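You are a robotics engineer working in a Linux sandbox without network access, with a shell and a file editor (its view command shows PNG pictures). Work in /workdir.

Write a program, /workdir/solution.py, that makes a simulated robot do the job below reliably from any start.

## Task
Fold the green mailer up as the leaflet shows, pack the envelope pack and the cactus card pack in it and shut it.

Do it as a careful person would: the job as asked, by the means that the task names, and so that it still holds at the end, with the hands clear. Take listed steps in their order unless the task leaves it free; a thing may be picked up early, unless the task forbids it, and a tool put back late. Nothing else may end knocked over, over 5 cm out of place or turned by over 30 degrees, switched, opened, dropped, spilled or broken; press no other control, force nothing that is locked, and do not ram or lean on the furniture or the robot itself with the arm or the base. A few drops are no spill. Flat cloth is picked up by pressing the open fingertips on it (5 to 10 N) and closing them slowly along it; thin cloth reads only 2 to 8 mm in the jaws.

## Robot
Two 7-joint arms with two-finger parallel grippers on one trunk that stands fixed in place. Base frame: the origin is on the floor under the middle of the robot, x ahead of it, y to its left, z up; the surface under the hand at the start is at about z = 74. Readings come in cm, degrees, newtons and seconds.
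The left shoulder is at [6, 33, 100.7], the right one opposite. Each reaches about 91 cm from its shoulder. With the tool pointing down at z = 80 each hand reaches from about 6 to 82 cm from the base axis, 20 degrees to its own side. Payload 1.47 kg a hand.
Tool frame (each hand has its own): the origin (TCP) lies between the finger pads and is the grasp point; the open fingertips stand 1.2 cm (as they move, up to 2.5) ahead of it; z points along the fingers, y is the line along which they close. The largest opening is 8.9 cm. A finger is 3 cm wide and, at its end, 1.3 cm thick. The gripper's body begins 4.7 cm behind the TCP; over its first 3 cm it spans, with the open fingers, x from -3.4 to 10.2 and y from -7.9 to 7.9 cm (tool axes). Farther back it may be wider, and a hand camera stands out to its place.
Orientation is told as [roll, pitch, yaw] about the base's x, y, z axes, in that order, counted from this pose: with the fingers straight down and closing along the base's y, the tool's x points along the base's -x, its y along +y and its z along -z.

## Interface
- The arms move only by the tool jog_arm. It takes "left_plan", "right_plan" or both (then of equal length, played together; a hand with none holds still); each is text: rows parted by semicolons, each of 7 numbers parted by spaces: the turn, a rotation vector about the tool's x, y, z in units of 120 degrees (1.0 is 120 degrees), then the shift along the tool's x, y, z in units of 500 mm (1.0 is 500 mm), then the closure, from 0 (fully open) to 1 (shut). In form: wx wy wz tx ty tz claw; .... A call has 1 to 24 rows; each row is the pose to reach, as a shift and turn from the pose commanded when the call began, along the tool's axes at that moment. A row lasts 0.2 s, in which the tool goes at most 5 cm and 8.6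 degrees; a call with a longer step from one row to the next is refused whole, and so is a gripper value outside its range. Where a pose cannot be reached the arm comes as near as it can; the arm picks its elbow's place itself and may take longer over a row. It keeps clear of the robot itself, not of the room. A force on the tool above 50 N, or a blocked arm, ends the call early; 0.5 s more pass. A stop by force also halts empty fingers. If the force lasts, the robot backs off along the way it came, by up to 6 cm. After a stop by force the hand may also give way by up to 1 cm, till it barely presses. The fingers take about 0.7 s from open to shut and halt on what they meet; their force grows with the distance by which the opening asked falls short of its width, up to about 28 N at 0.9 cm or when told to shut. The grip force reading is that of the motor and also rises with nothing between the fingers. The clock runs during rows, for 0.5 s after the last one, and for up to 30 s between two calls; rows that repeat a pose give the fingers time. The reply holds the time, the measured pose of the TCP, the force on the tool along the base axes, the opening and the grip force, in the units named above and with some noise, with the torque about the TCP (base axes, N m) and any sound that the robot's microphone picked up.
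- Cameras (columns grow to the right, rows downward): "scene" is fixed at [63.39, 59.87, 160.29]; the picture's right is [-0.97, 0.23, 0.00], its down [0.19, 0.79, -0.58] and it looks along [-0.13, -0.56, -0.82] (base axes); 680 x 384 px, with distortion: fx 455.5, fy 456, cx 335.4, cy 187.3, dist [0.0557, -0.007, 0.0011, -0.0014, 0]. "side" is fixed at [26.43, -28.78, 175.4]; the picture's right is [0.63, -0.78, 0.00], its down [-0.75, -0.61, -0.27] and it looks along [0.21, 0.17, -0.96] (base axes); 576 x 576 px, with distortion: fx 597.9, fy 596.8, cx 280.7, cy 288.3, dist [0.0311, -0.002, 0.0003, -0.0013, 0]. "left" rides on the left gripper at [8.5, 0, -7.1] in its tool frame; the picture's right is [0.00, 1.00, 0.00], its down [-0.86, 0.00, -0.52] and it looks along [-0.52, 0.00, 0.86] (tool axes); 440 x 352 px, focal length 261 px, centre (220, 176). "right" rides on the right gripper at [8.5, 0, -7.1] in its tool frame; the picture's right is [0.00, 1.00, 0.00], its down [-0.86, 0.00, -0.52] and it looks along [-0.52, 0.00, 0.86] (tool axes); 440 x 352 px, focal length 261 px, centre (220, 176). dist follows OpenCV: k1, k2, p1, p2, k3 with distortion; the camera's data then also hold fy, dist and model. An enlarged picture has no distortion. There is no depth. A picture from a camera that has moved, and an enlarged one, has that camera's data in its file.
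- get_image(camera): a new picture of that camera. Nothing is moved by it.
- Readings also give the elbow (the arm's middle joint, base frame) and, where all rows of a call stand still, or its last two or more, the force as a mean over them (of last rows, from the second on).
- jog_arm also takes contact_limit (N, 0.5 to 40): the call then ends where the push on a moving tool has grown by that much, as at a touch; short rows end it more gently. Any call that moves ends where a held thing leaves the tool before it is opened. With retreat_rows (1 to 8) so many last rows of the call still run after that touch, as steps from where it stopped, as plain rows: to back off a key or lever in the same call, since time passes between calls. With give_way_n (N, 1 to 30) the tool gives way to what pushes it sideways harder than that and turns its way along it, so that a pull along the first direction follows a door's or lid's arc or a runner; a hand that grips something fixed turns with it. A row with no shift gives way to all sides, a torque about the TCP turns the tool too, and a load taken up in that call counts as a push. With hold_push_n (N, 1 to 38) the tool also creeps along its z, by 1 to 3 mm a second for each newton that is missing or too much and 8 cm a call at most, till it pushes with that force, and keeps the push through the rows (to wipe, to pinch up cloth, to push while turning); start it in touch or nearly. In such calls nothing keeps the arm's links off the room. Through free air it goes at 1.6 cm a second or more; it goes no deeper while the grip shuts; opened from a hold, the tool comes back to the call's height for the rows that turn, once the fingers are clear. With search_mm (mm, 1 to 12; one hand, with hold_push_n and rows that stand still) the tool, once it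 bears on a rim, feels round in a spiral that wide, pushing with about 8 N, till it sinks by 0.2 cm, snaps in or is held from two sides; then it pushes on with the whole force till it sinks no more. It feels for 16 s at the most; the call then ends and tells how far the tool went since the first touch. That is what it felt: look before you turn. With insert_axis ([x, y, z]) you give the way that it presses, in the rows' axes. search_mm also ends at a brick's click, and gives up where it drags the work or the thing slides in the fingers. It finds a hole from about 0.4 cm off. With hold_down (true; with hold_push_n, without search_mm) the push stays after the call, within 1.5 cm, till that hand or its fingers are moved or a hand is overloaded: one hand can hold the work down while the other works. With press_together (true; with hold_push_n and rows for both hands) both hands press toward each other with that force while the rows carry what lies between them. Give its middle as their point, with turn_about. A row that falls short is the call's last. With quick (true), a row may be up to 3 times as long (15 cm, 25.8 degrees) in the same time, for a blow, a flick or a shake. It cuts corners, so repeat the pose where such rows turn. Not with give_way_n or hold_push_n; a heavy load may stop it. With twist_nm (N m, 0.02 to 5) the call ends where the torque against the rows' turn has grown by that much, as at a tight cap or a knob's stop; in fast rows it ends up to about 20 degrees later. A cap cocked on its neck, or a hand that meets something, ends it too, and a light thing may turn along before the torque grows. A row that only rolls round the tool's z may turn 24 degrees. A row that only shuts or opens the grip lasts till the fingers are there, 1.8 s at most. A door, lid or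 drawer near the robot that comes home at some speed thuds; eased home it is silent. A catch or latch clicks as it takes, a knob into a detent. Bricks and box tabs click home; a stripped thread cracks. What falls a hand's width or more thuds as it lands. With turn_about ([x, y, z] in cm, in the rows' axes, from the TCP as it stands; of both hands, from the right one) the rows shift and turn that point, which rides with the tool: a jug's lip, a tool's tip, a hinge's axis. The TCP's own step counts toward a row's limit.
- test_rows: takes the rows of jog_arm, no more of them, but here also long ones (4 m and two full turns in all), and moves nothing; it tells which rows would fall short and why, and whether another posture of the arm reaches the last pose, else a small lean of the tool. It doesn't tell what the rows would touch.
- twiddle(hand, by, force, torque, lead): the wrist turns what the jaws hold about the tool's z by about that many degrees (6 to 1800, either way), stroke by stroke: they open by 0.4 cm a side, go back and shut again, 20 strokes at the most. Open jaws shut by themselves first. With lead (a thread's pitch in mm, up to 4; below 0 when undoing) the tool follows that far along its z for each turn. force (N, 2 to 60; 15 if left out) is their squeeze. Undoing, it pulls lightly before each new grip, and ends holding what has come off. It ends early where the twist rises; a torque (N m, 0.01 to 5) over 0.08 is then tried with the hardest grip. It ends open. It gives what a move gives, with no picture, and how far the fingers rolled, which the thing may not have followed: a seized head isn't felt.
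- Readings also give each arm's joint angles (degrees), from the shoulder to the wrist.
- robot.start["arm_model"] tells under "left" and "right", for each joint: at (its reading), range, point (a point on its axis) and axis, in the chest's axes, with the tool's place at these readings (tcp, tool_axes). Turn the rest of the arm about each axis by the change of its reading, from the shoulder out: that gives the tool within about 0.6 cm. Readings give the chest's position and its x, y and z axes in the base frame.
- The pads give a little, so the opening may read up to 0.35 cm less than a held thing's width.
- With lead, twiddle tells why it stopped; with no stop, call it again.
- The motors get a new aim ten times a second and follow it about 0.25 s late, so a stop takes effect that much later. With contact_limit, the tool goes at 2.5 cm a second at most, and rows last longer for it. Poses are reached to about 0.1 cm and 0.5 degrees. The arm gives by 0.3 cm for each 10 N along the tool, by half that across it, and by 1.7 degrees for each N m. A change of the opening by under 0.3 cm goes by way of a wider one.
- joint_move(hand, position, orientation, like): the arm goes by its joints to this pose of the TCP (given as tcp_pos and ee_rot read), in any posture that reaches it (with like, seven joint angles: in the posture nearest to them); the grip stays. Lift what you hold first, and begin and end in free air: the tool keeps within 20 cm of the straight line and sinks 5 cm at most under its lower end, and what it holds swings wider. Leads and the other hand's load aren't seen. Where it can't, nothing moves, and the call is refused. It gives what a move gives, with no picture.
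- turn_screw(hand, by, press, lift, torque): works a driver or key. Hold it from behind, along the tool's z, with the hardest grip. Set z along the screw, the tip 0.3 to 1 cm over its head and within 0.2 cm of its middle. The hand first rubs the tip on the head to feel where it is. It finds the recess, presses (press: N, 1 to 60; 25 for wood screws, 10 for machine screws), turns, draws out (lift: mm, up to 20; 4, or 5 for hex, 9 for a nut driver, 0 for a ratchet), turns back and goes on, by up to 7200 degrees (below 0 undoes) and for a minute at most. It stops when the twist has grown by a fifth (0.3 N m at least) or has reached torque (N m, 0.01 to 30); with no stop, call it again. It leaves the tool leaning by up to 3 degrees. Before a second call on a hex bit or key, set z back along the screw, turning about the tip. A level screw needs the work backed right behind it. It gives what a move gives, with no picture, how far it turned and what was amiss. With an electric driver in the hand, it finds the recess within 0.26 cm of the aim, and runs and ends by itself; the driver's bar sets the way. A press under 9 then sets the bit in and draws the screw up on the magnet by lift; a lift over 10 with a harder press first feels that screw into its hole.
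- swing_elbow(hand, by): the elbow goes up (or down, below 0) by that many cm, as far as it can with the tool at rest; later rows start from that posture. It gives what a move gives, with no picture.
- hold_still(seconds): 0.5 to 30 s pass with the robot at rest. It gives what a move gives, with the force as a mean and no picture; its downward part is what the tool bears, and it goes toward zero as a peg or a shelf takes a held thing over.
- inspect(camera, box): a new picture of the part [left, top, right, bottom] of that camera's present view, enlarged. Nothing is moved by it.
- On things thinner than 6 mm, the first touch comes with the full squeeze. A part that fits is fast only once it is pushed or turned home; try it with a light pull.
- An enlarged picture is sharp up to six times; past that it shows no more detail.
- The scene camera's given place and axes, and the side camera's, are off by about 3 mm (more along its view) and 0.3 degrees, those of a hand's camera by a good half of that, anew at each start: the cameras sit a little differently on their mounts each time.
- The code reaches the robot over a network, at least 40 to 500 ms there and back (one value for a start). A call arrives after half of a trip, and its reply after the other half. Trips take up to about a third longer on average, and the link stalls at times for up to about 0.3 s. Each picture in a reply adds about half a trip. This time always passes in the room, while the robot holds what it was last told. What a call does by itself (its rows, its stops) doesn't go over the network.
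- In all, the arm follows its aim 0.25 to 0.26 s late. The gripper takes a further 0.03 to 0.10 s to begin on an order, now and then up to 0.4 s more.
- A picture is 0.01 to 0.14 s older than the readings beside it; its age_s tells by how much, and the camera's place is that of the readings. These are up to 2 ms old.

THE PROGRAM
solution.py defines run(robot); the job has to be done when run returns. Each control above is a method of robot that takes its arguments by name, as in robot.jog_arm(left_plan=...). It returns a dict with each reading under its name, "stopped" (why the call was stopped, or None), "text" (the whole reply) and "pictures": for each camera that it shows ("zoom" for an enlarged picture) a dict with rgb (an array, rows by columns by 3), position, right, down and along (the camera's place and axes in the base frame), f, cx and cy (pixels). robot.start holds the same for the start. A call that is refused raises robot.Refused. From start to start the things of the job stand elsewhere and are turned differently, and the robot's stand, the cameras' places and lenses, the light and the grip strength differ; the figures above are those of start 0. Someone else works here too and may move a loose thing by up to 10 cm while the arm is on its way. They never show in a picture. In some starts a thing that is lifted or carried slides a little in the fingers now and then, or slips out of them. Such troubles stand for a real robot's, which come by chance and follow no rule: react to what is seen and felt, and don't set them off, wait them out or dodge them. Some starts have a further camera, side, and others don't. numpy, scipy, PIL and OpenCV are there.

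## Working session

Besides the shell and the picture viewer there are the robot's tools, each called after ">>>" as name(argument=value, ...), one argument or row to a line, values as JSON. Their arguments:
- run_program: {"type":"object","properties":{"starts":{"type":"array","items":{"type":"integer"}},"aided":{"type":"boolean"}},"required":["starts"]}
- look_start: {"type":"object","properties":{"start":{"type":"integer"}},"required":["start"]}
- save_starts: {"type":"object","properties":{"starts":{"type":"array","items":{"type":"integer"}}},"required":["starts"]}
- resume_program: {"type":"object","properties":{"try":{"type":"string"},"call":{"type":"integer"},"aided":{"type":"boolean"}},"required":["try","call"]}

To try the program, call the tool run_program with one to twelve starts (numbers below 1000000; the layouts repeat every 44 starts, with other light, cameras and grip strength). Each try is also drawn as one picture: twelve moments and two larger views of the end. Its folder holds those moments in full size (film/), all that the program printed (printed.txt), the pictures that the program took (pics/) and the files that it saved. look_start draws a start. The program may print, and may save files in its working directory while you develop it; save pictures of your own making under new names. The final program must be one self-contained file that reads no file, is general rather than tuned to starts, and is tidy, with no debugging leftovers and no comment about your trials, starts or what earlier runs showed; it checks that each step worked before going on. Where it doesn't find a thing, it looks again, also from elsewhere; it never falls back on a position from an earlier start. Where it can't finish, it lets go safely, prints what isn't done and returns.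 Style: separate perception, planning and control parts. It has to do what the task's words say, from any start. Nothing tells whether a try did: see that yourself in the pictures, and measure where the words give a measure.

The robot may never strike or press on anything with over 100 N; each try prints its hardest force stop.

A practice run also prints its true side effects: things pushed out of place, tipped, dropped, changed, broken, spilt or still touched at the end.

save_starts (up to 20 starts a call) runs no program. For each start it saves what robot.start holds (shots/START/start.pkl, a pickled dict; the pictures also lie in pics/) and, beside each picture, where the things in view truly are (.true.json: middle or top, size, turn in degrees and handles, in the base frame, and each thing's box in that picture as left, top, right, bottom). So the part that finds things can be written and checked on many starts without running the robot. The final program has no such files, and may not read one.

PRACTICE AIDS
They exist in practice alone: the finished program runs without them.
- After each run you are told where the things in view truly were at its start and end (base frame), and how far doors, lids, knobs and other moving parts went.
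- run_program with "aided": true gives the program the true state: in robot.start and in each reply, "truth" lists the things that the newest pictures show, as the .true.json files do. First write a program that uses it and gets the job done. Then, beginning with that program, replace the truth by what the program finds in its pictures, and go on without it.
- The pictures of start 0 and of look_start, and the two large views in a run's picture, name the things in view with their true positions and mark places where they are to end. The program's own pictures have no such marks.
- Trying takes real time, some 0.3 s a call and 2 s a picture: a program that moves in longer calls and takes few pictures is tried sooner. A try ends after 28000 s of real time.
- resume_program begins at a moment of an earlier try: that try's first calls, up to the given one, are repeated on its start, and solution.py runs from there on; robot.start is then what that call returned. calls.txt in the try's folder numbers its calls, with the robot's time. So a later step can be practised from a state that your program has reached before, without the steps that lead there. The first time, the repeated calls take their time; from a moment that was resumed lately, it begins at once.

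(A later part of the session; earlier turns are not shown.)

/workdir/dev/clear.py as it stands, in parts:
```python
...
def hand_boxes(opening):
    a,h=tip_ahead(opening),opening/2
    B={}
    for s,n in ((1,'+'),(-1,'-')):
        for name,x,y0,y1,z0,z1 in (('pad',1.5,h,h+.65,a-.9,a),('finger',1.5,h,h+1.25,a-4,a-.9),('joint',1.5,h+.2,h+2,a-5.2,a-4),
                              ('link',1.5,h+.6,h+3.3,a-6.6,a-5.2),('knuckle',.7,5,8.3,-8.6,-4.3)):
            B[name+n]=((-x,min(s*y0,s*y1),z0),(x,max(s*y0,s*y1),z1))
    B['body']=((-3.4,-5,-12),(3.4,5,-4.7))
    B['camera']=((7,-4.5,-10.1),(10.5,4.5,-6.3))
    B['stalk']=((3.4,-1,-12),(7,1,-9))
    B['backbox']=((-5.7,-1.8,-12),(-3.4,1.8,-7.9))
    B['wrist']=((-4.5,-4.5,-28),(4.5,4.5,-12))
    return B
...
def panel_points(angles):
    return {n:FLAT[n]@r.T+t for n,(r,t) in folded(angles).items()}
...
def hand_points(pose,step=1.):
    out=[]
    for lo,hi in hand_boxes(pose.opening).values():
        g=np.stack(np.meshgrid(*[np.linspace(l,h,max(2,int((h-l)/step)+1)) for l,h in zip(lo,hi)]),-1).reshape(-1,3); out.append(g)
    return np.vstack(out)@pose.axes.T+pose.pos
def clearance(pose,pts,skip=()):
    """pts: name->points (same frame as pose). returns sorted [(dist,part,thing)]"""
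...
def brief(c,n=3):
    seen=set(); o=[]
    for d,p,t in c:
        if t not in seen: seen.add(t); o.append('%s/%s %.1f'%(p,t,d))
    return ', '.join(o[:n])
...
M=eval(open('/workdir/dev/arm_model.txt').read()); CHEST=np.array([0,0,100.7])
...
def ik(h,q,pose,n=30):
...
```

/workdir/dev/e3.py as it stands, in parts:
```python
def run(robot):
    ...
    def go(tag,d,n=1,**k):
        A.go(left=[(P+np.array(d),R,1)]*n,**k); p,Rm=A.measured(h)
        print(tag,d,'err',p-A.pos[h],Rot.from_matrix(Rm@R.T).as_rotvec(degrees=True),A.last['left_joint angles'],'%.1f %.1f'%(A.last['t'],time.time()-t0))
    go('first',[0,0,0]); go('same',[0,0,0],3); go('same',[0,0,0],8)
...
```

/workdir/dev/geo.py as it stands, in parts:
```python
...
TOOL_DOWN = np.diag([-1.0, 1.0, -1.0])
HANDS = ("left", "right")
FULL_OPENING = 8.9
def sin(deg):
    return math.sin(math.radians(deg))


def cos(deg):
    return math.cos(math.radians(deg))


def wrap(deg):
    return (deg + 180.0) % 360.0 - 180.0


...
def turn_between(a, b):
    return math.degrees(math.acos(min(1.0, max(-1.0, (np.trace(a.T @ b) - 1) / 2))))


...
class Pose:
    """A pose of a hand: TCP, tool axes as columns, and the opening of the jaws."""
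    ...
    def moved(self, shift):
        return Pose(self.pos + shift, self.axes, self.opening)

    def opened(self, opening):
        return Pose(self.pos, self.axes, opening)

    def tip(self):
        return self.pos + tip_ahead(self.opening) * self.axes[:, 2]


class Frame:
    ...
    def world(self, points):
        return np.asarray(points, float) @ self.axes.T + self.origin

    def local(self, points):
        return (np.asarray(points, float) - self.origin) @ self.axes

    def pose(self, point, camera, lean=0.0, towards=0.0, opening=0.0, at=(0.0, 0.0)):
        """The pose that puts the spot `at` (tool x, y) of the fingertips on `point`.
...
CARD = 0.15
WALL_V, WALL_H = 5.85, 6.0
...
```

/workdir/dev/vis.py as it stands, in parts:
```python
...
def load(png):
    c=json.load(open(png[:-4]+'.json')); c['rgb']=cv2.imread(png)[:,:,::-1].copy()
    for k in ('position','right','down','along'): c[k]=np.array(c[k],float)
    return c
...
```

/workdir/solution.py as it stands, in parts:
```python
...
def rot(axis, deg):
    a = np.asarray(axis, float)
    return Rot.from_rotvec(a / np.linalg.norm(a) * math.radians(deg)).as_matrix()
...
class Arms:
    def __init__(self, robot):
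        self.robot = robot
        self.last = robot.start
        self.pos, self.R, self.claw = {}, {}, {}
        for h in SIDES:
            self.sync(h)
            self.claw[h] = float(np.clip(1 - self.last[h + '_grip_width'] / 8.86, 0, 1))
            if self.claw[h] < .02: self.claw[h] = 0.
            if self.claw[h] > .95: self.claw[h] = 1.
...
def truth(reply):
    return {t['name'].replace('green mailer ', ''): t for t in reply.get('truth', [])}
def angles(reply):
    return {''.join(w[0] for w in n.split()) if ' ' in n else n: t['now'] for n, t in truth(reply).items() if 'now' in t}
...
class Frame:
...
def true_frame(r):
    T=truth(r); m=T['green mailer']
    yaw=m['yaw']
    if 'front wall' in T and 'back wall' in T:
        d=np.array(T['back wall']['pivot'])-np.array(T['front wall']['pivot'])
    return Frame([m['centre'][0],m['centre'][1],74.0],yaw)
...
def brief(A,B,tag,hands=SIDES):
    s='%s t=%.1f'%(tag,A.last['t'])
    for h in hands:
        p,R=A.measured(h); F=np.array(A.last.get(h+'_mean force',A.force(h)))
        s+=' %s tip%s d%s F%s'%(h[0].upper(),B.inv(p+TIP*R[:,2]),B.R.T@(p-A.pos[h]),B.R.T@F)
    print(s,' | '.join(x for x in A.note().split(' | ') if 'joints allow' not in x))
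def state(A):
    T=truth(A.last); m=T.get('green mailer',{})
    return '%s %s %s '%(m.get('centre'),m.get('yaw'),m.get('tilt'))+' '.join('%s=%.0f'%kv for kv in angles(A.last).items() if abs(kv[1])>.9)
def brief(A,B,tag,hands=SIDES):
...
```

View /workdir/v/a.png

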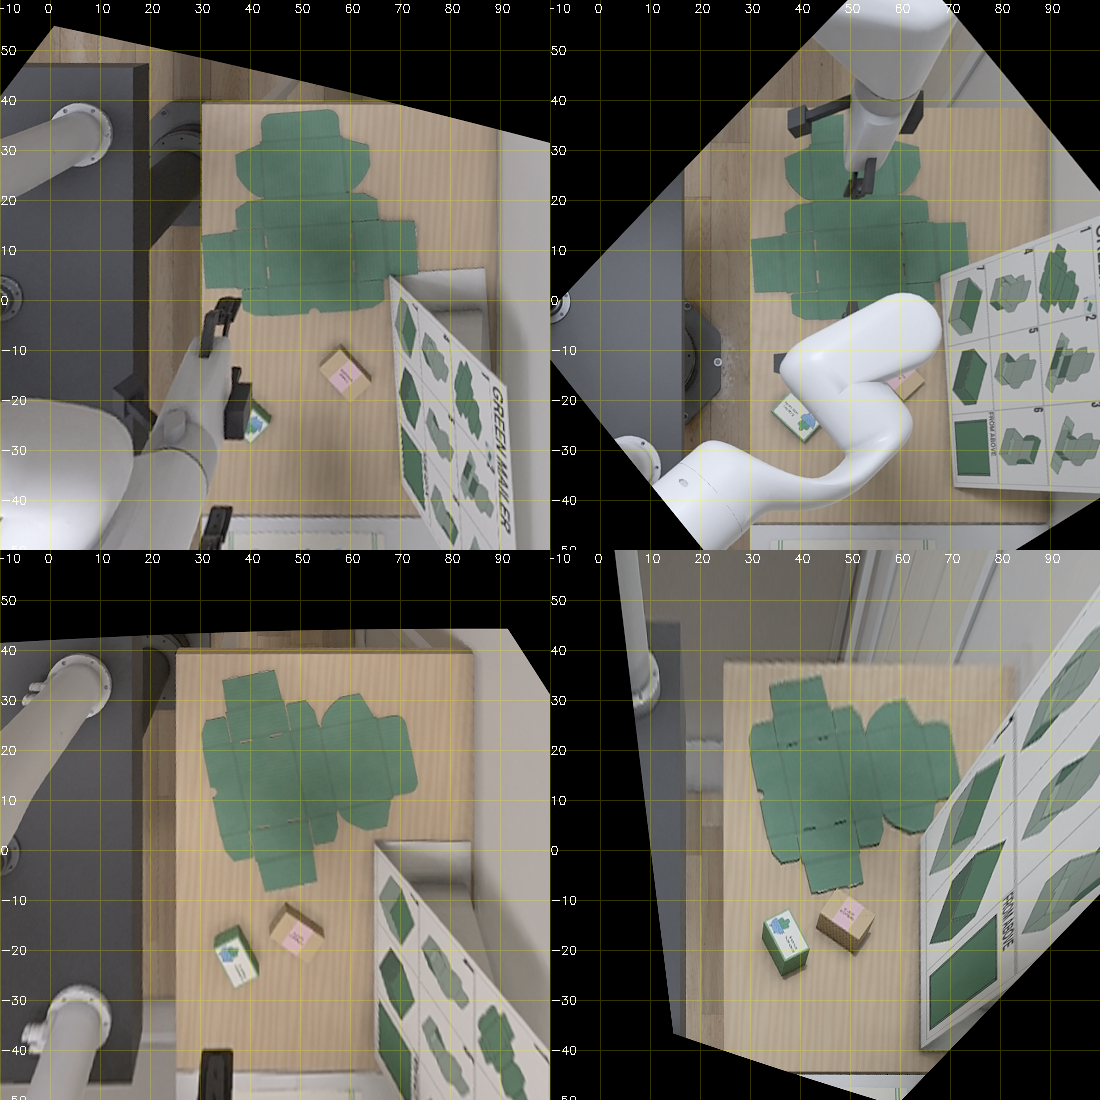

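```bash
cd /workdir; sed -i "s/B\['camera'\]=((7,-4.5,-10.1),(10.5,4.5,-6.3))/B['camera']=((7,-2.3,-10.1),(10.3,2.3,-6.2))/" dev/clear.py
cat > dev/ctl.py <<'E'


# ---------------------------------------------------------------- control

ROW_TIME, ROWS_PER_CALL = 0.2, 24
SHOULDERS = {"left": np.array([6.0, 33.0, 100.7]), "right": np.array([6.0, -33.0, 100.7])}
WRIST_BEHIND = 24.5


class Failed(Exception):
    """A step didn't work."""


def other(hand):
    return HANDS[1 - HANDS.index(hand)]


def blend(a, b, share):
    turn = Rotation.from_matrix(a.axes.T @ b.axes).as_rotvec()
    return Pose(a.pos + share * (b.pos - a.pos), a.axes @ Rotation.from_rotvec(share * turn).as_matrix(),
                a.opening + share * (b.opening - a.opening))


def lean_and_bearing(axes):
    """Splits an orientation into its lean (a rotation vector) and the camera's bearing."""
    normal = np.cross(-Z, axes[:, 2])
    size = np.linalg.norm(normal)
    lean = normal * math.atan2(size, -axes[2, 2]) / max(size, 1e-9)
    camera = Rotation.from_rotvec(-lean).apply(axes[:, 0])
    return lean, math.degrees(math.atan2(camera[1], camera[0]))


def arm_bearing(hand, pose):
    reach = pose.pos - WRIST_BEHIND * pose.axes[:, 2] - SHOULDERS[hand]
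    return math.degrees(math.atan2(reach[1], reach[0]))


def wrist_twist(hand, pose):
    """About what the last joint has to turn for this pose; it can't pass 180 degrees."""
    return wrap(lean_and_bearing(pose.axes)[1] - arm_bearing(hand, pose))


class Arms:
    """Plays lists of poses on the two arms and keeps track of what they were last told."""

    def __init__(self, robot):
        self.robot, self.reading = robot, robot.start
        self.aim = {hand: self.measured(hand) for hand in HANDS}
        self.fixes = dict.fromkeys(HANDS, 0)
        self.heard = ""

    def measured(self, hand):
        axes = Rotation.from_euler("xyz", self.reading[hand + "_ee_rot"], degrees=True).as_matrix() @ TOOL_DOWN
        return Pose(self.reading[hand + "_tcp_pos"], axes, min(FULL_OPENING, self.reading[hand + "_grip_width"]))

    def force(self, hand):
        return np.array(self.reading.get(hand + "_mean force", self.reading[hand + "_ft_force"]), float)

    def wait(self, seconds):
        self.reading = self.robot.hold_still(seconds=seconds)

    def move(self, paths, speed=20.0, spin=40.0, **options):
        """Takes each hand through its poses (cm/s, degrees/s). Returns why it stopped early, or None."""
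        rows = self._rows(paths, speed * ROW_TIME, spin * ROW_TIME)
        self.heard = ""
        while rows:
            count = 1
            while count < min(len(rows), ROWS_PER_CALL) and self._in_range(rows[count]):
                count += 1
            stop = self._call(rows[:count], options)
            if stop:
                return stop
            rows = rows[count:]
        return None

    def go(self, hand, *poses, **options):
        """Moves one hand where nothing should stop it."""
        stop = self.move({hand: poses}, **options)
        if stop:
            raise Failed(f"the {hand} arm was stopped: {stop}")

    def _rows(self, paths, step, turn):
        rows, last = [], {hand: self.aim[hand] for hand in paths}
        for goals in zip(*paths.values()):
            goal = dict(zip(paths, goals))
            count = max(1, *(math.ceil(max(np.linalg.norm(goal[h].pos - last[h].pos) / step,
                                           turn_between(goal[h].axes, last[h].axes) / turn) - 1e-3) for h in paths))
            rows += [{h: blend(last[h], goal[h], (i + 1) / count) for h in paths} for i in range(count)]
            last = goal
        return rows

    def _in_range(self, row):
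        return all(np.linalg.norm(pose.pos - self.aim[hand].pos) < 49
                   and turn_between(pose.axes, self.aim[hand].axes) < 118 for hand, pose in row.items())

    def _row_text(self, hand, pose):
        start = self.aim[hand]
        turn = Rotation.from_matrix(start.axes.T @ pose.axes).as_rotvec(degrees=True) / 120
        shift = start.axes.T @ (pose.pos - start.pos) / 50
        closure = min(1.0, max(0.0, 1 - pose.opening / FULL_OPENING))
        return " ".join(f"{value:.5f}" for value in (*turn, *shift, closure))

    def _call(self, rows, options):
        plans = {hand + "_plan": "; ".join(self._row_text(hand, row[hand]) for row in rows) for hand in rows[0]}
        self.reading = self.robot.jog_arm(**plans, **options)
        self.heard += self.reading["text"]
        stop = self.reading["stopped"]
        for hand, goal in rows[-1].items():
            now = self.measured(hand).opened(goal.opening)
            short = np.linalg.norm(now.pos - goal.pos) > 1.5 or turn_between(now.axes, goal.axes) > 4
            if stop or short or "hold_push_n" in options:
                self.aim[hand], self.fixes[hand] = now, 0
                if short and not stop and "hold_push_n" not in options:
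                    stop = "out of reach"
            elif np.linalg.norm(self.force(hand)) < 2 and self.fixes[hand] < 6:
                # After a stop the commanded pose is known only roughly; free moves pin it down again.
                self.fixes[hand] += 1
                self.aim[hand] = blend(goal, now, 1 / self.fixes[hand])
            else:
                self.aim[hand] = goal
        return stop

    def swing(self, hand, goal):
        """Poses on the straight way to the goal, turned the way round that the wrist allows."""
        start = self.aim[hand]
        (lean0, bearing), (lean1, _) = lean_and_bearing(start.axes), lean_and_bearing(goal.axes)
        joint = self.reading[hand + "_joint angles"][6] * (1 if hand == "left" else -1)
        twist = wrist_twist(hand, start)
        if np.linalg.norm(lean0) < 0.7:
            twist = joint + wrap(twist - joint)
        turn = wrist_twist(hand, goal) - twist + wrap(arm_bearing(hand, goal) - arm_bearing(hand, start))
        count = max(1, math.ceil(max(np.linalg.norm(goal.pos - start.pos) / 4.8,
                                     (math.hypot(turn, math.degrees(np.linalg.norm(lean1 - lean0)))) / 7.8)))
        return [Pose(start.pos + s * (goal.pos - start.pos),
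                     Rotation.from_rotvec(lean0 + s * (lean1 - lean0)).as_matrix()
                     @ rot(Z, bearing + s * turn + 180) @ TOOL_DOWN,
                     start.opening + s * (goal.opening - start.opening)) for s in np.arange(1, count + 1) / count]

    def travel(self, hand, goal, height):
        """Goes up to that height, over to the goal and down to it."""
        start = self.aim[hand]
        if start.pos[2] < height - 0.5:
            self.go(hand, start.moved(Z * (height - start.pos[2])), speed=24)
        above = goal.moved(Z * max(0.0, height - goal.pos[2]))
        self.go(hand, *self.swing(hand, above), goal, speed=24.5, spin=42.5)

    def touch(self, hand, goal, limit=3.0, speed=1.2):
        """Creeps toward the goal; tells whether something was met on the way."""
        return bool(self.move({hand: [goal]}, speed=speed, contact_limit=limit))

    def press(self, hand, newtons, depth=1.5):
        """Lowers the fingertips on what is under them and leans on it. Returns the pose of first touch."""
        if not self.touch(hand, self.aim[hand].moved(-Z * depth)):
            raise Failed(f"the {hand} hand found nothing to press on")
        touched = self.measured(hand)
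        for _ in range(4):
            missing = newtons - self.force(hand)[2]
            if abs(missing) < 0.25 * newtons:
                break
            deeper = self.aim[hand].moved(-Z * 0.026 * missing)
            self.go(hand, deeper, deeper, deeper, speed=1.2)
        return touched
E
cat > dev/dbg.py <<'E'


np.set_printoptions(precision=2, suppress=True, linewidth=200)
TRUTH = {}
def truth(reply):
    T = {t['name'].replace('green mailer ', ''): t for t in reply.get('truth', [])}
    TRUTH.update(T)
    return T
def short(n): return ''.join(w[0] for w in n.split()) if ' ' in n else n
def state(reply):
    T = truth(reply); m = T.get('green mailer', {})
    return '%s %s %s ' % (m.get('centre'), m.get('yaw'), m.get('tilt')) + ' '.join('%s=%.0f' % (short(n), t['now']) for n, t in T.items() if abs(t.get('now', 0)) > .9)
def true_frame(A, cams=('side', 'scene')):
    for cam in cams:
        try: T = truth(A.robot.get_image(camera=cam))
        except A.robot.Refused: continue
        if 'green mailer' in T: break
    m = T['green mailer']; yaw = m['yaw']
    for n, off in (('back wall', 0), ('front wall', 180), ('left outer wall', -90), ('right outer wall', 90)):
        if n in T and min(abs(T[n]['axis'][0]), abs(T[n]['axis'][1])) < .5:
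            yaw = wrap(math.degrees(math.atan2(T[n]['axis'][1], T[n]['axis'][0])) + off); break
    return Frame(m['centre'][0], m['centre'][1], 74.0, yaw)
def note(A):
    return ' | '.join(l[:140] for l in A.reading['text'].split('\n') if not l.startswith(('t:', 'left_', 'right_', 'chest')) and 'joints allow' not in l and l.strip())
def show(A, B, tag, hands=HANDS, joints=False):
    s = '%s t=%.0f' % (tag, A.reading['t'])
    for h in hands:
        s += ' %s%s F%s w%.1f' % (h[0].upper(), B.local(A.measured(h).tip()).round(1), (B.axes.T @ A.force(h)).round(1), A.reading[h + '_grip_width'])
        if joints: s += ' ' + str(np.round(A.reading[h + '_joint angles']).astype(int))
    print(s, state(A.reading), note(A))
def snap(A, B, cam='side', span=26, centre=(0, 0, 5)):
    c = A.robot.start['pictures'].get(cam) or A.robot.get_image(camera=cam)['pictures'][cam]
    d = B.world(centre) - np.array(c['position']); z = d @ np.array(c['along'])
    x, y = c['f'] * (d @ np.array(c['right'])) / z + c['cx'], c['f'] * (d @ np.array(c['down'])) / z + c['cy']
    r = c['f'] * span / z; H, W = c['rgb'].shape[:2]
    reply = A.robot.inspect(camera=cam, box=[int(max(0, x - r)), int(max(0, y - r)), int(min(W, x + r)), int(min(H, y + r))])
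    print('   snap', state(reply))
E
cat > mk.sh <<'E'
#!/bin/bash
# ./mk.sh a b c  -> solution.py from dev/a.py dev/b.py ...
cd /workdir; for f in "$@"; do cat dev/$f.py; done > solution.py; python3 -c "import ast;ast.parse(open('solution.py').read())"
E
chmod +x mk.sh
cat > dev/plan.py <<'E'


# ---------------------------------------------------------------- planning

RIGHT, BACK, LEFT, FRONT = 0.0, 90.0, 180.0, 270.0
OVERFOLD = 141.0


def direction(bearing):
    return np.array([cos(bearing), sin(bearing), 0.0])


def wall_push(box, bearing, along, out, up, lean):
    """A shut finger that comes from the side `bearing`, with its leading edge `out` from the middle."""
    point = out * direction(bearing) + along * direction(bearing + 90) + up * Z
    return box.pose(point, bearing, lean, bearing, at=(-1.5, 0))


def wall_arc(box, bearing, along, angles, radius=4.7):
    """The finger's way on the outside of the front or back wall as that turns through the angles."""
    return [wall_push(box, bearing, along, WALL_V + radius * cos(a) + CARD / 2 * sin(a),
                      CARD / 2 + radius * sin(a) - CARD / 2 * cos(a), np.interp(a, (70, 115), (42, 24)))
            for a in angles]


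def under_the_lid(box, along):
    """From beside the overhanging tuck flap, up under the lid and in to the back wall."""
    return [wall_push(box, BACK, along, *spot) for spot in (
        (32.0, 4.0, 55), (32.0, -2.3, 55), (26.2, -2.3, 55), (26.0, 1.5, 58), (24.0, 8.0, 65), (20.0, 10.5, 68),
        (15.9, 9.8, 66), (12.3, 7.8, 58), (9.8, 5.9, 48))]
E
cat > /tmp/c.py <<'E'
exec(open('/workdir/dev/clear.py').read()); exec(open('/workdir/dev/ctl.py').read()); exec(open('/workdir/dev/plan.py').read())
B=Frame(0,0,0,0)
hold=B.pose((0,-5.4,CARD),FRONT,32,FRONT,6.0,at=(1.5,0))
for a in (0,120,130,141): print(a,brief(clearance(hold,panel_points({'back':a}),[('pad','base'),('pad','table'),('pad','front'),('finger','base'),('finger','table'),('finger','front')])))
for p,(a,b) in zip(under_the_lid(B,0)+wall_arc(B,BACK,0,(70,90,110,141)),[(0,0)]*3+[(4,3),(16,12),(26,17),(35,15),(45,12),(55,5),(70,0),(90,0),(110,0),(141,0)]):
    print(p.tip(),a,b,brief(clearance(p,{**panel_points({'back':a,'lid':b}),'other':hand_points(hold)}),4))
for e,L in ((24,33),(24,55),(45,33),(45,55)):
    A=Frame(max(e+10,39),L-23.7,74,0)
    for h,path in (('right',[A.pose((-2,-5.4,CARD),FRONT,32,FRONT,6.0,at=(1.5,0))]),('left',under_the_lid(A,2)+wall_arc(A,BACK,2,(70,90,110,141)))):
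        q=np.array(M[h]['at']); q[6]=wrist_twist(h,path[0])*(1 if h=='left' else -1); worst=0
        for i,p in enumerate(path):
            q,dp,da=ik(h,q,p,100 if i==0 else 30); worst=max(worst,dp)
            if i in (0,2,5,12): print(e,L,h,i,q.round(),'%.1f %.1f'%(dp,da),round(wrist_twist(h,p)))
E
python3 /tmp/c.py
```

```text
0 camera/table 2.6, joint+/front 3.4, joint+/base 3.8
120 camera/table 2.6, backbox/lid 2.8, backbox/tuck 2.8
130 backbox/tuck -0.5, backbox/lid -0.2, camera/table 2.6
141 body/tuck -1.8, body/lid -1.2, knuckle+/left wing 1.7
[ 0.   32.86  2.77] 0 0 camera/table -0.7, pad+/tuck 4.8, pad+/lid 9.4, pad+/right wing 12.5
[ 0.   32.86 -3.53] 0 0 camera/table -7.0, pad+/tuck 4.0, pad+/lid 8.9, pad+/right wing 12.1
[ 0.   27.06 -3.53] 0 0 camera/table -7.0, finger+/tuck 0.4, pad+/lid 3.6, finger+/right wing 8.2
[ 0.   26.79  0.23] 4 3 camera/table -3.9, finger+/tuck -0.6, pad+/lid 2.7, finger+/right wing 8.0
[ 0.   24.63  6.64] 16 12 pad+/tuck 0.2, camera/table 1.0, pad+/lid 2.3, finger+/right wing 7.9
[ 0.   20.56  9.11] 26 17 pad+/lid 0.3, pad+/tuck 0.3, camera/table 2.8, finger+/right wing 7.1
[ 0.   16.51  8.43] 35 15 pad+/lid -0.0, body/tuck 1.3, camera/table 2.5, knuckle+/right wing 4.5
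[ 0.   13.09  6.53] 45 12 pad+/lid -0.1, backbox/tuck 0.5, camera/table 2.4, body/left wing 3.4
[ 0.   10.8   4.79] 55 5 backbox/tuck -0.7, pad+/lid -0.0, pad+/back 0.9, knuckle+/right wing 2.8
[0.   8.64 3.46] 70 0 pad+/back 0.0, backbox/lid 0.1, backbox/tuck 0.6, pad+/table 2.5
[0.   7.17 3.94] 90 0 pad+/back 0.0, finger+/lid 0.7, backbox/tuck 2.9, pad+/table 3.1
[0.   5.66 3.86] 110 0 pad+/back 0.1, finger+/lid 0.9, pad+/table 3.2, pad+/base 3.3
[0.   3.61 2.48] 141 0 pad+/back 0.1, pad+/lid 1.2, pad+/base 1.7, pad+/table 1.9
24 33 right 0 [ 166.  -34. -125.  144.    2.   -3.  120.] 0.0 0.0 -128
24 33 left 0 [ -3.  33. -43. 126.  52.  89.   8.] 0.0 0.0 45
24 33 left 2 [ -3.  37. -33. 132.  60.  79.   4.] 0.0 0.0 51
24 33 left 5 [ -6.  17. -28. 139.  55.  89.  17.] 0.0 0.0 55
24 33 left 12 [ 22.  -0.   4. 154.  57.  26.  64.] 0.0 0.0 106
24 55 right 0 [ 81.  45. -23.  98.  76.  28.  92.] 0.0 0.0 -146
24 55 left 0 [-35.  59. -38.  78.  47. 111.   8.] 0.0 0.0 30
24 55 left 2 [-31.  57. -32.  92.  47.  98.   5.] 0.0 0.0 33
24 55 left 5 [-34.  41. -27. 101.  42. 110.  13.] 0.0 0.0 35
24 55 left 12 [ -7.  -2. -10. 154.  36.  41.  43.] 0.0 0.0 67
45 33 right 0 [ 60.  39. -32. 108.  77.  46.  66.] 0.0 0.0 -117
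45 33 left 0 [ -9.  47. -31.  97.  60.  94.  24.] 0.0 0.0 56
45 33 left 2 [ -7.  49. -24. 103.  64.  84.  22.] 0.0 0.0 62
45 33 left 5 [-10.  35. -17. 109.  64.  93.  30.] 0.0 0.0 65
45 33 left 12 [ 24.  22.  -8. 124.  46.  37.  68.] 0.0 0.0 101
45 55 right 0 [ 63.  61. -25.  68.  66.  44.  98.] 0.0 0.0 -134
45 55 left 0 [-57.  83.  29.  27.   9. 112.  49.] 0.4 0.3 41
45 55 left 2 [-63.  74.  32.  59.   7.  91.  47.] 0.0 0.0 45
45 55 left 5 [-64.  60.  32.  72.  23.  98.  49.] 0.0 0.0 47
45 55 left 12 [-33.  22.  22. 124.  23.  43.  60.] 0.0 0.0 75
```

```bash
cd /workdir; cat > dev/e4.py <<'E'

def peek(A,B,tag):
    r=A.robot.get_image(camera='side'); print('   ',tag,state(r))
def drag(A,B,goal):
    best=min((0,90,180,270),key=lambda c:max(abs(wrist_twist('left',f.pose((0,0,0),c))) for f in (B,goal,Frame(*B.origin,B.yaw+wrap(goal.yaw-B.yaw)/2))))
    p=B.pose((0,0,CARD),best,opening=FULL_OPENING)
    A.travel('left',p.moved(Z*.8),92)
    t=A.press('left',8); show(A,B,'pressed',['left']); 
    dz=A.aim['left'].pos[2]-p.pos[2]
    q=goal.pose((0,0,CARD+dz),best,opening=FULL_OPENING)
    print(A.move({'left':[q]},speed=8,spin=25,hold_push_n=8)); show(A,goal,'dragged',['left'])
    A.go('left',A.aim['left'].moved(Z*10))
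def run(robot):
    A=Arms(robot); truth(robot.start); B=true_frame(A)
    e,L=(30,39) if abs(B.yaw)<10 else (25,39)
    A.travel('right',Frame(35,-30,74,0).pose((0,0,25),270),100)
    goal=Frame(max(e+10,39.5),L-23.7,74,0)
    drag(A,B,goal); B=true_frame(A); print(B.origin,B.yaw,goal.origin)
    path=under_the_lid(B,2)
    A.travel('left',path[0],92); show(A,B,'ready',joints=True)
    hold=B.pose((-2,-5.3,CARD),FRONT,32,FRONT,6.0,at=(1.5,0))
    A.travel('right',hold.moved(Z*.8),90); A.press('right',15); show(A,B,'hold',joints=True)
    for p in path[1:]:
        A.go('left',p,speed=10); show(A,B,'lid',['left'])
    for a in ((70,80,90),(100,110,120),(130,136,141,141,141)):
        A.go('left',*wall_arc(B,BACK,2,a),speed=6); show(A,B,'arc%d'%a[-1])
    snap(A,B); A.wait(20); show(A,B,'held')
    A.go('left',*wall_arc(B,BACK,2,(130,110,90,75)),wall_push(B,BACK,2,13,5,42),speed=10); show(A,B,'back')
    A.go('right',A.aim['right'].moved(Z*3),A.aim['right'].moved(B.axes@(0,-12,10)))
    snap(A,B)
    A.go('left',wall_push(B,BACK,2,22,10,42))
    B=true_frame(A)
    hold=B.pose((9.5,1.4,CARD),FRONT,6,FRONT,FULL_OPENING)
    A.travel('left',hold.moved(Z*.8),103); A.press('left',22); show(A,B,'hold',joints=True)
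    u=-3
    A.travel('right',wall_push(B,FRONT,u,13.0,.8,0),88)
    for k in range(2):
        A.go('right',wall_push(B,FRONT,u,12.8+.5*k,.6,0),speed=8)
        t=A.press('right',0); z=B.local(t.tip())[2]; show(A,B,'down',['right'])
        print(A.move({'right':[wall_push(B,FRONT,u,11.55-.15*k,z,0)]*1+[wall_push(B,FRONT,u,11.55-.15*k,z,0)]*2},speed=2.5,hold_push_n=2)); show(A,B,'slid')
        r=5.65-.15*k
        A.go('right',*[wall_push(B,FRONT,u,WALL_V+r*cos(a),z+r*sin(a),0) for a in range(5,46,5)],speed=4); show(A,B,'arc')
        A.go('right',wall_push(B,FRONT,u,13.5,4,0),speed=8); show(A,B,'off',['right'])
    u=-6
    A.go('right',wall_push(B,FRONT,u,14,2.5,25),wall_push(B,FRONT,u,13,1.6,25),wall_push(B,FRONT,u,10.4,1.6,25),speed=6); show(A,B,'under')
    for a in ((30,45,60),(70,80,90),(100,110,120),(130,136,141,141,141)):
        A.go('right',*wall_arc(B,FRONT,u,a),speed=6); show(A,B,'arc%d'%a[-1])
    snap(A,B); A.wait(20); show(A,B,'held')
    A.go('right',*wall_arc(B,FRONT,u,(130,110,90,75)),wall_push(B,FRONT,u,13,5,42),speed=10); show(A,B,'back')
    A.go('left',A.aim['left'].moved(Z*25)); snap(A,B)
E
python3 - <<'E'
import re
s=open('/workdir/dev/plan.py').read()
s=s.replace("np.interp(a, (70, 115), (42, 24))","np.interp(a, (30, 70, 115), (25, 42, 24))")
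open('/workdir/dev/plan.py','w').write(s)
E
./mk.sh geo ctl plan dbg e4
```

```text
(no output)
```

>>> run_program(
  starts=[10],
  aided=true,
)

```text
start 10: the program crashed; ended at 26 s after 13 calls; force stops 0; side effects: none; picture: runs/012_start10/film.png
truly, at the start (base frame, cm): green mailer middle [43.7, 13.9, 74.1], turned -79.0 degrees; envelope pack middle [49.0, -15.3, 74.8], turned -35.0 degrees; green mailer inside top [44.1, 14.0, 74.2], turned -79.0 degrees; cactus card pack middle [37.1, -19.8, 74.9], turned -63.0 degrees; mailer leaflet middle [73.9, -19.0, 87.3], turned -90.0 degrees; green mailer front wall middle [35.1, 12.1, 74.1], turned to 0.0 degrees (shut 90.0, open 0.0); green mailer right inner wall middle [47.4, -4.3, 74.1], turned to 0.0 degrees (shut 90.0, open 0.0); green mailer left front ear middle [32.9, 23.4, 74.1], turned to -0.0 degrees (shut 90.0, open 0.0); green mailer right front ear middle [37.5, 0.9, 74.1], turned to -0.0 degrees (shut 90.0, open 0.0); green mailer left outer wall middle [41.3, 25.7, 74.1], turned to -0.0 degrees (shut 90.0, open 0.0); green mailer right outer wall middle [46.1, 2.0, 74.1], turned to -0.0 degrees (shut 90.0, open 0.0); green mailer right wall top middle [46.8, -1.1, 74.1], turned to 0.0 degrees (shut 90.0, open 0.0); green mailer back wall middle [52.4, 15.6, 74.1], turned to -0.0 degrees (shut 90.0, open 0.0); green mailer left wall top middle [40.6, 28.9, 74.1], turned to 0.0 degrees (shut 90.0, open 0.0); green mailer left back ear middle [49.9, 26.8, 74.1], turned to 0.0 degrees (shut 90.0, open 0.0); green mailer left inner wall middle [40.0, 32.0, 74.1], turned to 0.0 degrees (shut 90.0, open 0.0)
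truly, at the end (base frame, cm): green mailer middle [41.9, 14.3, 74.1], turned -72.0 degrees; envelope pack middle [49.0, -15.3, 74.8], turned -35.0 degrees; green mailer inside top [42.2, 14.5, 74.2], turned -72.0 degrees; cactus card pack middle [37.1, -19.8, 74.9], turned -63.0 degrees; green mailer lid middle [58.6, 19.7, 74.1], turned to -0.0 degrees (shut 90.0, open 0.0); green mailer tuck flap middle [66.6, 22.2, 74.1], turned to 0.0 degrees (shut 90.0, open 0.0); green mailer left lid wing middle [55.6, 29.8, 74.1], turned to 0.0 degrees (shut 90.0, open 0.0); green mailer back wall middle [50.3, 17.0, 74.1], turned to 0.0 degrees (shut 90.0, open 0.0); green mailer right lid wing middle [62.0, 9.7, 74.1], turned to 0.2 degrees (shut 90.0, open 0.0); green mailer left back ear middle [46.7, 27.9, 74.1], turned to 0.0 degrees (shut 90.0, open 0.0); green mailer right back ear middle [53.6, 6.1, 74.1], turned to 0.0 degrees (shut 90.0, open 0.0); green mailer left outer wall middle [38.2, 25.9, 74.1], turned to 0.0 degrees (shut 90.0, open 0.0); green mailer left wall top middle [37.2, 28.9, 74.1], turned to 0.0 degrees (shut 90.0, open 0.0); green mailer right outer wall middle [45.5, 2.8, 74.1], turned to 0.1 degrees (shut 90.0, open 0.0); green mailer left inner wall middle [36.2, 32.0, 74.1], turned to 0.0 degrees (shut 90.0, open 0.0); green mailer right wall top middle [46.5, -0.3, 74.1], turned to -0.1 degrees (shut 90.0, open 0.0)
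truly, parts that move: green mailer front wall turns from 90 (shut) to 0 (open) degrees: 0 at the start, 0 to 0 on the way, 0 at the end; green mailer right inner wall turns from 90 (shut) to 0 (open) degrees: 0 at the start, 0 to 0 on the way, 0 at the end; green mailer left front ear turns from 90 (shut) to 0 (open) degrees: -0 at the start, -0 to -0 on the way, 0 at the end; green mailer right front ear turns from 90 (shut) to 0 (open) degrees: -0 at the start, -0 to -0 on the way, 0 at the end; green mailer left outer wall turns from 90 (shut) to 0 (open) degrees: -0 at the start, -0 to -0 on the way, 0 at the end; green mailer right outer wall turns from 90 (shut) to 0 (open) degrees: -0 at the start, -0 to -0 on the way, 0 at the end; green mailer right wall top turns from 90 (shut) to 0 (open) degrees: 0 at the start, 0 to 0 on the way, -0 at the end; green mailer back wall turns from 90 (shut) to 0 (open) degrees: -0 at the start, -0 to -0 on the way, 0 at the end
pressed t=17 L[ 0.  -0.   0.2] F[-2.1 -2.   7.2] w8.9 [43.7, 13.9, 74.1] -79.0 0  
None
dragged t=21 L[ 0.3 -0.1  0. ] F[2.1 0.6 7.2] w9.0 [41.9, 14.3, 74.1] -72.0 0  
[41.9 14.3 74. ] -72.47443162627712 [39.5 15.3 74. ]
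Traceback (most recent call last):
  File "solution.py", line 386, in run
    A.travel('left',path[0],92); show(A,B,'ready',joints=True)
    ~~~~~~~~^^^^^^^^^^^^^^^^^^^
  File "solution.py", line 282, in travel
    self.go(hand, *self.swing(hand, above), goal, speed=24.5, spin=42.5)
    ~~~~~~~^^^^^^^^^^^^^^^^^^^^^^^^^^^^^^^^^^^^^^^^^^^^^^^^^^^^^^^^^^^^^
  File "solution.py", line 217, in go
    raise Failed(f"the {hand} arm was stopped: {stop}")
<run_path>.Failed: the left arm was stopped: out of reach
```

```bash
cd /workdir; cat > dev/e5.py <<'E'

def trial(A,tag,at,cam,opening,N,shift,turn,speed=6):
    B=true_frame(A)
    p=B.pose((*at,CARD),cam,opening=opening)
    A.travel('left',p.moved(Z*.6),80)
    A.press('left',N); dz=A.aim['left'].pos[2]-p.pos[2]
    c=B.world((*at,0)); G=Frame(*(c+shift+rot(Z,turn)@(B.origin-c)),B.yaw+turn)
    A.move({'left':[G.pose((*at,CARD+dz),cam,opening=opening)]},speed=speed,spin=20,hold_push_n=N)
    F=A.force('left'); T=A.reading['left_torque']
    A.go('left',A.aim['left'].moved(Z*2))
    B2=true_frame(A)
    print(tag,'N',N,'asked',shift,turn,'got',(B2.world((*at,0))-c)[:2],'%.1f'%wrap(B2.yaw-B.yaw),'F',F,'T',T)
def run(robot):
    A=Arms(robot); truth(robot.start); B=true_frame(A)
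    A.travel('right',Frame(35,-30,74,0).pose((0,0,25),270),100)
    v=lambda x,y:np.array([x,y,0.])
    trial(A,'base',(0,0),0,8.9,8,v(0,5),0)
    trial(A,'base',(0,0),0,8.9,3,v(0,-5),0)
    trial(A,'base shut',(0,0),0,0,15,v(-4,0),0)
    trial(A,'base slow',(0,0),0,8.9,8,v(4,0),0,2)
    trial(A,'inner',(-18.5,0),0,8.9,8,v(0,0),20)
    trial(A,'inner',(-18.5,0),0,8.9,3,v(0,0),-20)
    trial(A,'inner end',(-20.5,0),0,8.9,15,v(0,0),15)
    trial(A,'outer',(-12,0),0,8.9,8,v(0,0),-15)
    p=Frame(50,33,74,0).pose((0,0,0),0,opening=0)
    A.travel('left',p.moved(Z*.6),80); A.press('left',8)
    A.move({'left':[A.aim['left'].moved(X*3)]},speed=3,hold_push_n=8); print('table',A.force('left'))
    A.go('left',A.aim['left'].moved(Z*2))
E
./mk.sh geo ctl plan dbg e5
```

```text
(no output)
```

>>> run_program(
  starts=[10],
  aided=true,
)

```text
start 10: the program crashed; ended at 70 s after 64 calls; force stops 0; side effects: none; picture: runs/013_start10/film.png
truly, at the start (base frame, cm): green mailer middle [43.7, 13.9, 74.1], turned -79.0 degrees; envelope pack middle [49.0, -15.3, 74.8], turned -35.0 degrees; green mailer inside top [44.1, 14.0, 74.2], turned -79.0 degrees; cactus card pack middle [37.1, -19.8, 74.9], turned -63.0 degrees; mailer leaflet middle [73.9, -19.0, 87.3], turned -90.0 degrees; green mailer front wall middle [35.1, 12.1, 74.1], turned to 0.0 degrees (shut 90.0, open 0.0); green mailer right inner wall middle [47.4, -4.3, 74.1], turned to 0.0 degrees (shut 90.0, open 0.0); green mailer left front ear middle [32.9, 23.4, 74.1], turned to -0.0 degrees (shut 90.0, open 0.0); green mailer right front ear middle [37.5, 0.9, 74.1], turned to -0.0 degrees (shut 90.0, open 0.0); green mailer left outer wall middle [41.3, 25.7, 74.1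], turned to -0.0 degrees (shut 90.0, open 0.0); green mailer right outer wall middle [46.1, 2.0, 74.1], turned to -0.0 degrees (shut 90.0, open 0.0); green mailer right wall top middle [46.8, -1.1, 74.1], turned to 0.0 degrees (shut 90.0, open 0.0); green mailer back wall middle [52.4, 15.6, 74.1], turned to -0.0 degrees (shut 90.0, open 0.0); green mailer left wall top middle [40.6, 28.9, 74.1], turned to 0.0 degrees (shut 90.0, open 0.0); green mailer left back ear middle [49.9, 26.8, 74.1], turned to 0.0 degrees (shut 90.0, open 0.0); green mailer left inner wall middle [40.0, 32.0, 74.1], turned to 0.0 degrees (shut 90.0, open 0.0)
truly, at the end (base frame, cm): green mailer middle [49.9, 16.5, 74.1], turned -62.0 degrees; envelope pack middle [49.0, -15.3, 74.8], turned -35.0 degrees; green mailer inside top [50.2, 16.7, 74.2], turned -62.0 degrees; cactus card pack middle [37.1, -19.8, 74.9], turned -63.0 degrees; green mailer left inner wall middle [41.3, 32.9, 74.1], turned to 0.1 degrees (shut 90.0, open 0.0); green mailer left wall top middle [42.8, 30.1, 74.1], turned to -0.1 degrees (shut 90.0, open 0.0); green mailer left outer wall middle [44.3, 27.3, 74.1], turned to 0.0 degrees (shut 90.0, open 0.0); green mailer left front ear middle [36.9, 22.6, 74.1], turned to 0.0 degrees (shut 90.0, open 0.0); green mailer left back ear middle [52.3, 30.7, 74.1], turned to 0.0 degrees (shut 90.0, open 0.0); green mailer left lid wing middle [60.7, 34.1, 74.1], turned to 0.1 degrees (shut 90.0, open 0.0); green mailer front wall middle [42.1, 12.4, 74.1], turned to 0.2 degrees (shut 90.0, open 0.0); green mailer back wall middle [57.7, 20.7, 74.1], turned to -0.0 degrees (shut 90.0, open 0.0); green mailer lid middle [65.5, 24.7, 74.1], turned to 0.0 degrees (shut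 90.0, open 0.0); green mailer right outer wall middle [55.5, 5.8, 74.1], turned to 0.0 degrees (shut 90.0, open 0.0); green mailer right front ear middle [47.5, 2.4, 74.1], turned to 0.0 degrees (shut 90.0, open 0.0); green mailer right back ear middle [62.9, 10.5, 74.1], turned to 0.0 degrees (shut 90.0, open 0.0)
truly, parts that move: green mailer front wall turns from 90 (shut) to 0 (open) degrees: 0 at the start, 0 to 0 on the way, 0 at the end; green mailer right inner wall turns from 90 (shut) to 0 (open) degrees: 0 at the start, 0 to 0 on the way, -0 at the end; green mailer left front ear turns from 90 (shut) to 0 (open) degrees: -0 at the start, -0 to -0 on the way, 0 at the end; green mailer right front ear turns from 90 (shut) to 0 (open) degrees: -0 at the start, -0 to -0 on the way, 0 at the end; green mailer left outer wall turns from 90 (shut) to 0 (open) degrees: -0 at the start, -0 to -0 on the way, 0 at the end; green mailer right outer wall turns from 90 (shut) to 0 (open) degrees: -0 at the start, -0 to -0 on the way, 0 at the end; green mailer right wall top turns from 90 (shut) to 0 (open) degrees: 0 at the start, 0 to 0 on the way, -0 at the end; green mailer back wall turns from 90 (shut) to 0 (open) degrees: -0 at the start, -0 to -0 on the way, 0 at the end
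base N 8 asked [0. 5. 0.] 0 got [0.2 3.2] -1.7 F [-0.3 -2.3  7.6] T [-0.04, 0.11, -0.03]
base N 3 asked [ 0. -5.  0.] 0 got [ 0.2 -1.9] 0.6 F [0.  1.6 4. ] T [-0.01, -0.08, 0.07]
base shut N 15 asked [-4.  0.  0.] 0 got [-2.5 -0.3] 0.6 F [ 6.2  1.2 17.1] T [0.14, -0.12, -0.05]
base slow N 8 asked [4. 0. 0.] 0 got [ 2.4 -0.2] -0.6 F [-1.7 -0.4  6.5] T [-0.03, 0.25, -0.01]
inner N 8 asked [0. 0. 0.] 20 got [ 0.06 -0.14] 10.8 F [-0.5 -0.6  6.9] T [0.07, 0.0, -0.13]
inner N 3 asked [0. 0. 0.] -20 got [0.01 0.09] -3.6 F [ 1.2 -0.3  1.8] T [0.01, 0.01, 0.01]
Traceback (most recent call last):
  File "solution.py", line 389, in run
    trial(A,'inner end',(-20.5,0),0,8.9,15,v(0,0),15)
    ~~~~~^^^^^^^^^^^^^^^^^^^^^^^^^^^^^^^^^^^^^^^^^^^^
  File "solution.py", line 376, in trial
    A.go('left',A.aim['left'].moved(Z*2))
    ~~~~^^^^^^^^^^^^^^^^^^^^^^^^^^^^^^^^^
  File "solution.py", line 217, in go
    raise Failed(f"the {hand} arm was stopped: {stop}")
<run_path>.Failed: the left arm was stopped: stopped in row 1 (left hand): the held thing left the tool; the commanded pose is now the measured one
```

```bash
cd /workdir; python3 - <<'E'
s=open('/workdir/dev/ctl.py').read()
s=s.replace('''        stop = self.move({hand: poses}, **options)
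        if stop:
''','''        stop = self.move({hand: poses}, **options)
        if stop and "left the tool" in stop and len(poses) == 1:
            stop = self.move({hand: poses}, **options)
        if stop:
''')
open('/workdir/dev/ctl.py','w').write(s)
E
cat > dev/e5.py <<'E'

def trial(A,tag,at,cam,opening,N,shift,turn,speed=6,lean=0,hold=False):
    B=true_frame(A)
    p=B.pose((*at,CARD),cam,lean,cam,opening=opening,at=(1.5 if lean else 0,0))
    A.travel('left',p.moved(Z*.6),80)
    A.press('left',N); dz=A.aim['left'].pos[2]-p.pos[2]
    c=B.world((*at,0)); G=Frame(*(c+shift+rot(Z,turn)@(B.origin-c)),B.yaw+turn)
    q=G.pose((*at,CARD+dz),cam,lean,cam,opening=opening,at=(1.5 if lean else 0,0))
    A.move({'left':[q,q,q]},speed=speed,spin=30,**({'hold_push_n':N} if hold else {}))
    F=A.force('left'); T=A.reading['left_torque']
    A.go('left',A.aim['left'].moved(Z*2))
    B2=true_frame(A)
    print(tag,'N',N,'asked',shift,turn,'got',(B2.world((*at,0))-c)[:2],'%.1f'%wrap(B2.yaw-B.yaw),'F',F,'T',T)
def run(robot):
    A=Arms(robot); truth(robot.start); B=true_frame(A)
    A.travel('right',Frame(35,-30,74,0).pose((0,0,25),270),100)
    v=lambda x,y:np.array([x,y,0.])
    p=Frame(55,35,74,0).pose((0,0,0),0,opening=0)
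    A.travel('left',p.moved(Z*.6),80); A.press('left',10)
    q=A.aim['left'].moved(X*3)
    A.move({'left':[q,q,q]},speed=3); print('table',A.force('left'))
    A.go('left',A.aim['left'].moved(Z*2))
    trial(A,'base',(0,0),0,8.9,20,v(0,12),0)
    trial(A,'base fast',(0,0),0,8.9,10,v(0,-10),0,20)
    trial(A,'base shut',(0,0),0,0,10,v(-6,0),0)
    trial(A,'base lean',(0,0),0,0,10,v(6,0),0,lean=20)
    trial(A,'base half',(0,0),90,4,10,v(-6,0),0)
    trial(A,'base both',(0,0),90,8.9,12,v(0,8),50)
    trial(A,'front',(0,-9),90,8.9,12,v(0,-8),0)
E
./mk.sh geo ctl plan dbg e5
```

```text
(no output)
```

>>> run_program(
  starts=[10],
  aided=true,
)

```text
start 10: the program ran to its end; ended at 94 s after 78 calls; force stops 1, the hardest at 50 N; side effects: none; picture: runs/014_start10/film.png
truly, at the start (base frame, cm): green mailer middle [43.7, 13.9, 74.1], turned -79.0 degrees; envelope pack middle [49.0, -15.3, 74.8], turned -35.0 degrees; green mailer inside top [44.1, 14.0, 74.2], turned -79.0 degrees; cactus card pack middle [37.1, -19.8, 74.9], turned -63.0 degrees; mailer leaflet middle [73.9, -19.0, 87.3], turned -90.0 degrees; green mailer front wall middle [35.1, 12.1, 74.1], turned to 0.0 degrees (shut 90.0, open 0.0); green mailer right inner wall middle [47.4, -4.3, 74.1], turned to 0.0 degrees (shut 90.0, open 0.0); green mailer left front ear middle [32.9, 23.4, 74.1], turned to -0.0 degrees (shut 90.0, open 0.0); green mailer right front ear middle [37.5, 0.9, 74.1], turned to -0.0 degrees (shut 90.0, open 0.0); green mailer left outer wall middle [41.3, 25.7, 74.1], turned to -0.0 degrees (shut 90.0, open 0.0); green mailer right outer wall middle [46.1, 2.0, 74.1], turned to -0.0 degrees (shut 90.0, open 0.0); green mailer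 right wall top middle [46.8, -1.1, 74.1], turned to 0.0 degrees (shut 90.0, open 0.0); green mailer back wall middle [52.4, 15.6, 74.1], turned to -0.0 degrees (shut 90.0, open 0.0); green mailer left wall top middle [40.6, 28.9, 74.1], turned to 0.0 degrees (shut 90.0, open 0.0); green mailer left back ear middle [49.9, 26.8, 74.1], turned to 0.0 degrees (shut 90.0, open 0.0); green mailer left inner wall middle [40.0, 32.0, 74.1], turned to 0.0 degrees (shut 90.0, open 0.0)
truly, at the end (base frame, cm): green mailer middle [42.5, 17.1, 74.1], turned -65.0 degrees; envelope pack middle [49.0, -15.3, 74.8], turned -35.0 degrees; green mailer inside top [42.9, 17.3, 74.2], turned -65.0 degrees; cactus card pack middle [37.1, -19.8, 74.9], turned -63.0 degrees; green mailer front wall middle [34.5, 13.4, 74.1], turned to -0.0 degrees (shut 90.0, open 0.0); green mailer right front ear middle [39.5, 3.1, 74.1], turned to 1.0 degrees (shut 90.0, open 0.0); green mailer left front ear middle [29.8, 23.8, 74.1], turned to 0.2 degrees (shut 90.0, open 0.0); green mailer right outer wall middle [47.6, 6.1, 74.1], turned to -0.0 degrees (shut 90.0, open 0.0); green mailer left outer wall middle [37.4, 28.1, 74.1], turned to 0.0 degrees (shut 90.0, open 0.0); green mailer right wall top middle [49.0, 3.2, 74.1], turned to 0.0 degrees (shut 90.0, open 0.0); green mailer back wall middle [50.5, 20.9, 74.1], turned to -0.0 degrees (shut 90.0, open 0.0); green mailer left wall top middle [36.0, 31.0, 74.1], turned to 0.0 degrees (shut 90.0, open 0.0); green mailer right inner wall middle [50.4, 0.3, 74.1], turned to 0.0 degrees (shut 90.0, open 0.0); green mailer left inner wall middle [34.6, 33.9, 74.1], turned to 0.0 degrees (shut 90.0, open 0.0); green mailer right back ear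 middle [55.2, 10.4, 74.1], turned to 0.3 degrees (shut 90.0, open 0.0); green mailer left back ear middle [45.5, 31.1, 74.1], turned to 0.3 degrees (shut 90.0, open 0.0)
truly, parts that move: green mailer front wall turns from 90 (shut) to 0 (open) degrees: 0 at the start, 0 to 0 on the way, 0 at the end; green mailer right inner wall turns from 90 (shut) to 0 (open) degrees: 0 at the start, 0 to 0 on the way, 0 at the end; green mailer left front ear turns from 90 (shut) to 0 (open) degrees: -0 at the start, -0 to -0 on the way, 0 at the end; green mailer right front ear turns from 90 (shut) to 0 (open) degrees: -0 at the start, -0 to -0 on the way, 0 at the end; green mailer left outer wall turns from 90 (shut) to 0 (open) degrees: -0 at the start, -0 to -0 on the way, 0 at the end; green mailer right outer wall turns from 90 (shut) to 0 (open) degrees: -0 at the start, -0 to -0 on the way, 0 at the end; green mailer right wall top turns from 90 (shut) to 0 (open) degrees: 0 at the start, 0 to 0 on the way, -0 at the end; green mailer back wall turns from 90 (shut) to 0 (open) degrees: -0 at the start, -0 to -0 on the way, 0 at the end
table [-5.97 -0.15 10.74]
base N 20 asked [ 0. 12.  0.] 0 got [0.4 8. ] -2.9 F [-0.05 -3.75  8.67] T [-0.05, 0.06, 0.01]
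base fast N 10 asked [  0. -10.   0.] 0 got [ 0.2 -2.1] 0.6 F [ 1.1 -1.2 -0.3] T [-0.02, -0.02, -0.02]
base shut N 10 asked [-6.  0.  0.] 0 got [-3.4 -0.3] 0.6 F [2.19 0.66 6.66] T [0.0, -0.04, 0.0]
base lean N 10 asked [6. 0. 0.] 0 got [3.6 0.1] 0.7 F [-3.66 -0.55  9.24] T [-0.06, 0.1, -0.02]
base half N 10 asked [-6.  0.  0.] 0 got [-4.  -0.4] 0.6 F [2.54 1.23 8.55] T [0.07, 0.02, -0.03]
base both N 12 asked [0. 8. 0.] 50 got [1.8 4.9] 12.0 F [-0.56 -2.93  7.47] T [-0.06, -0.07, -0.1]
front N 12 asked [ 0. -8.  0.] 0 got [ 0.31 -7.26] 1.8 F [ 0.66  5.09 13.77] T [0.46, 0.22, -0.13]
```

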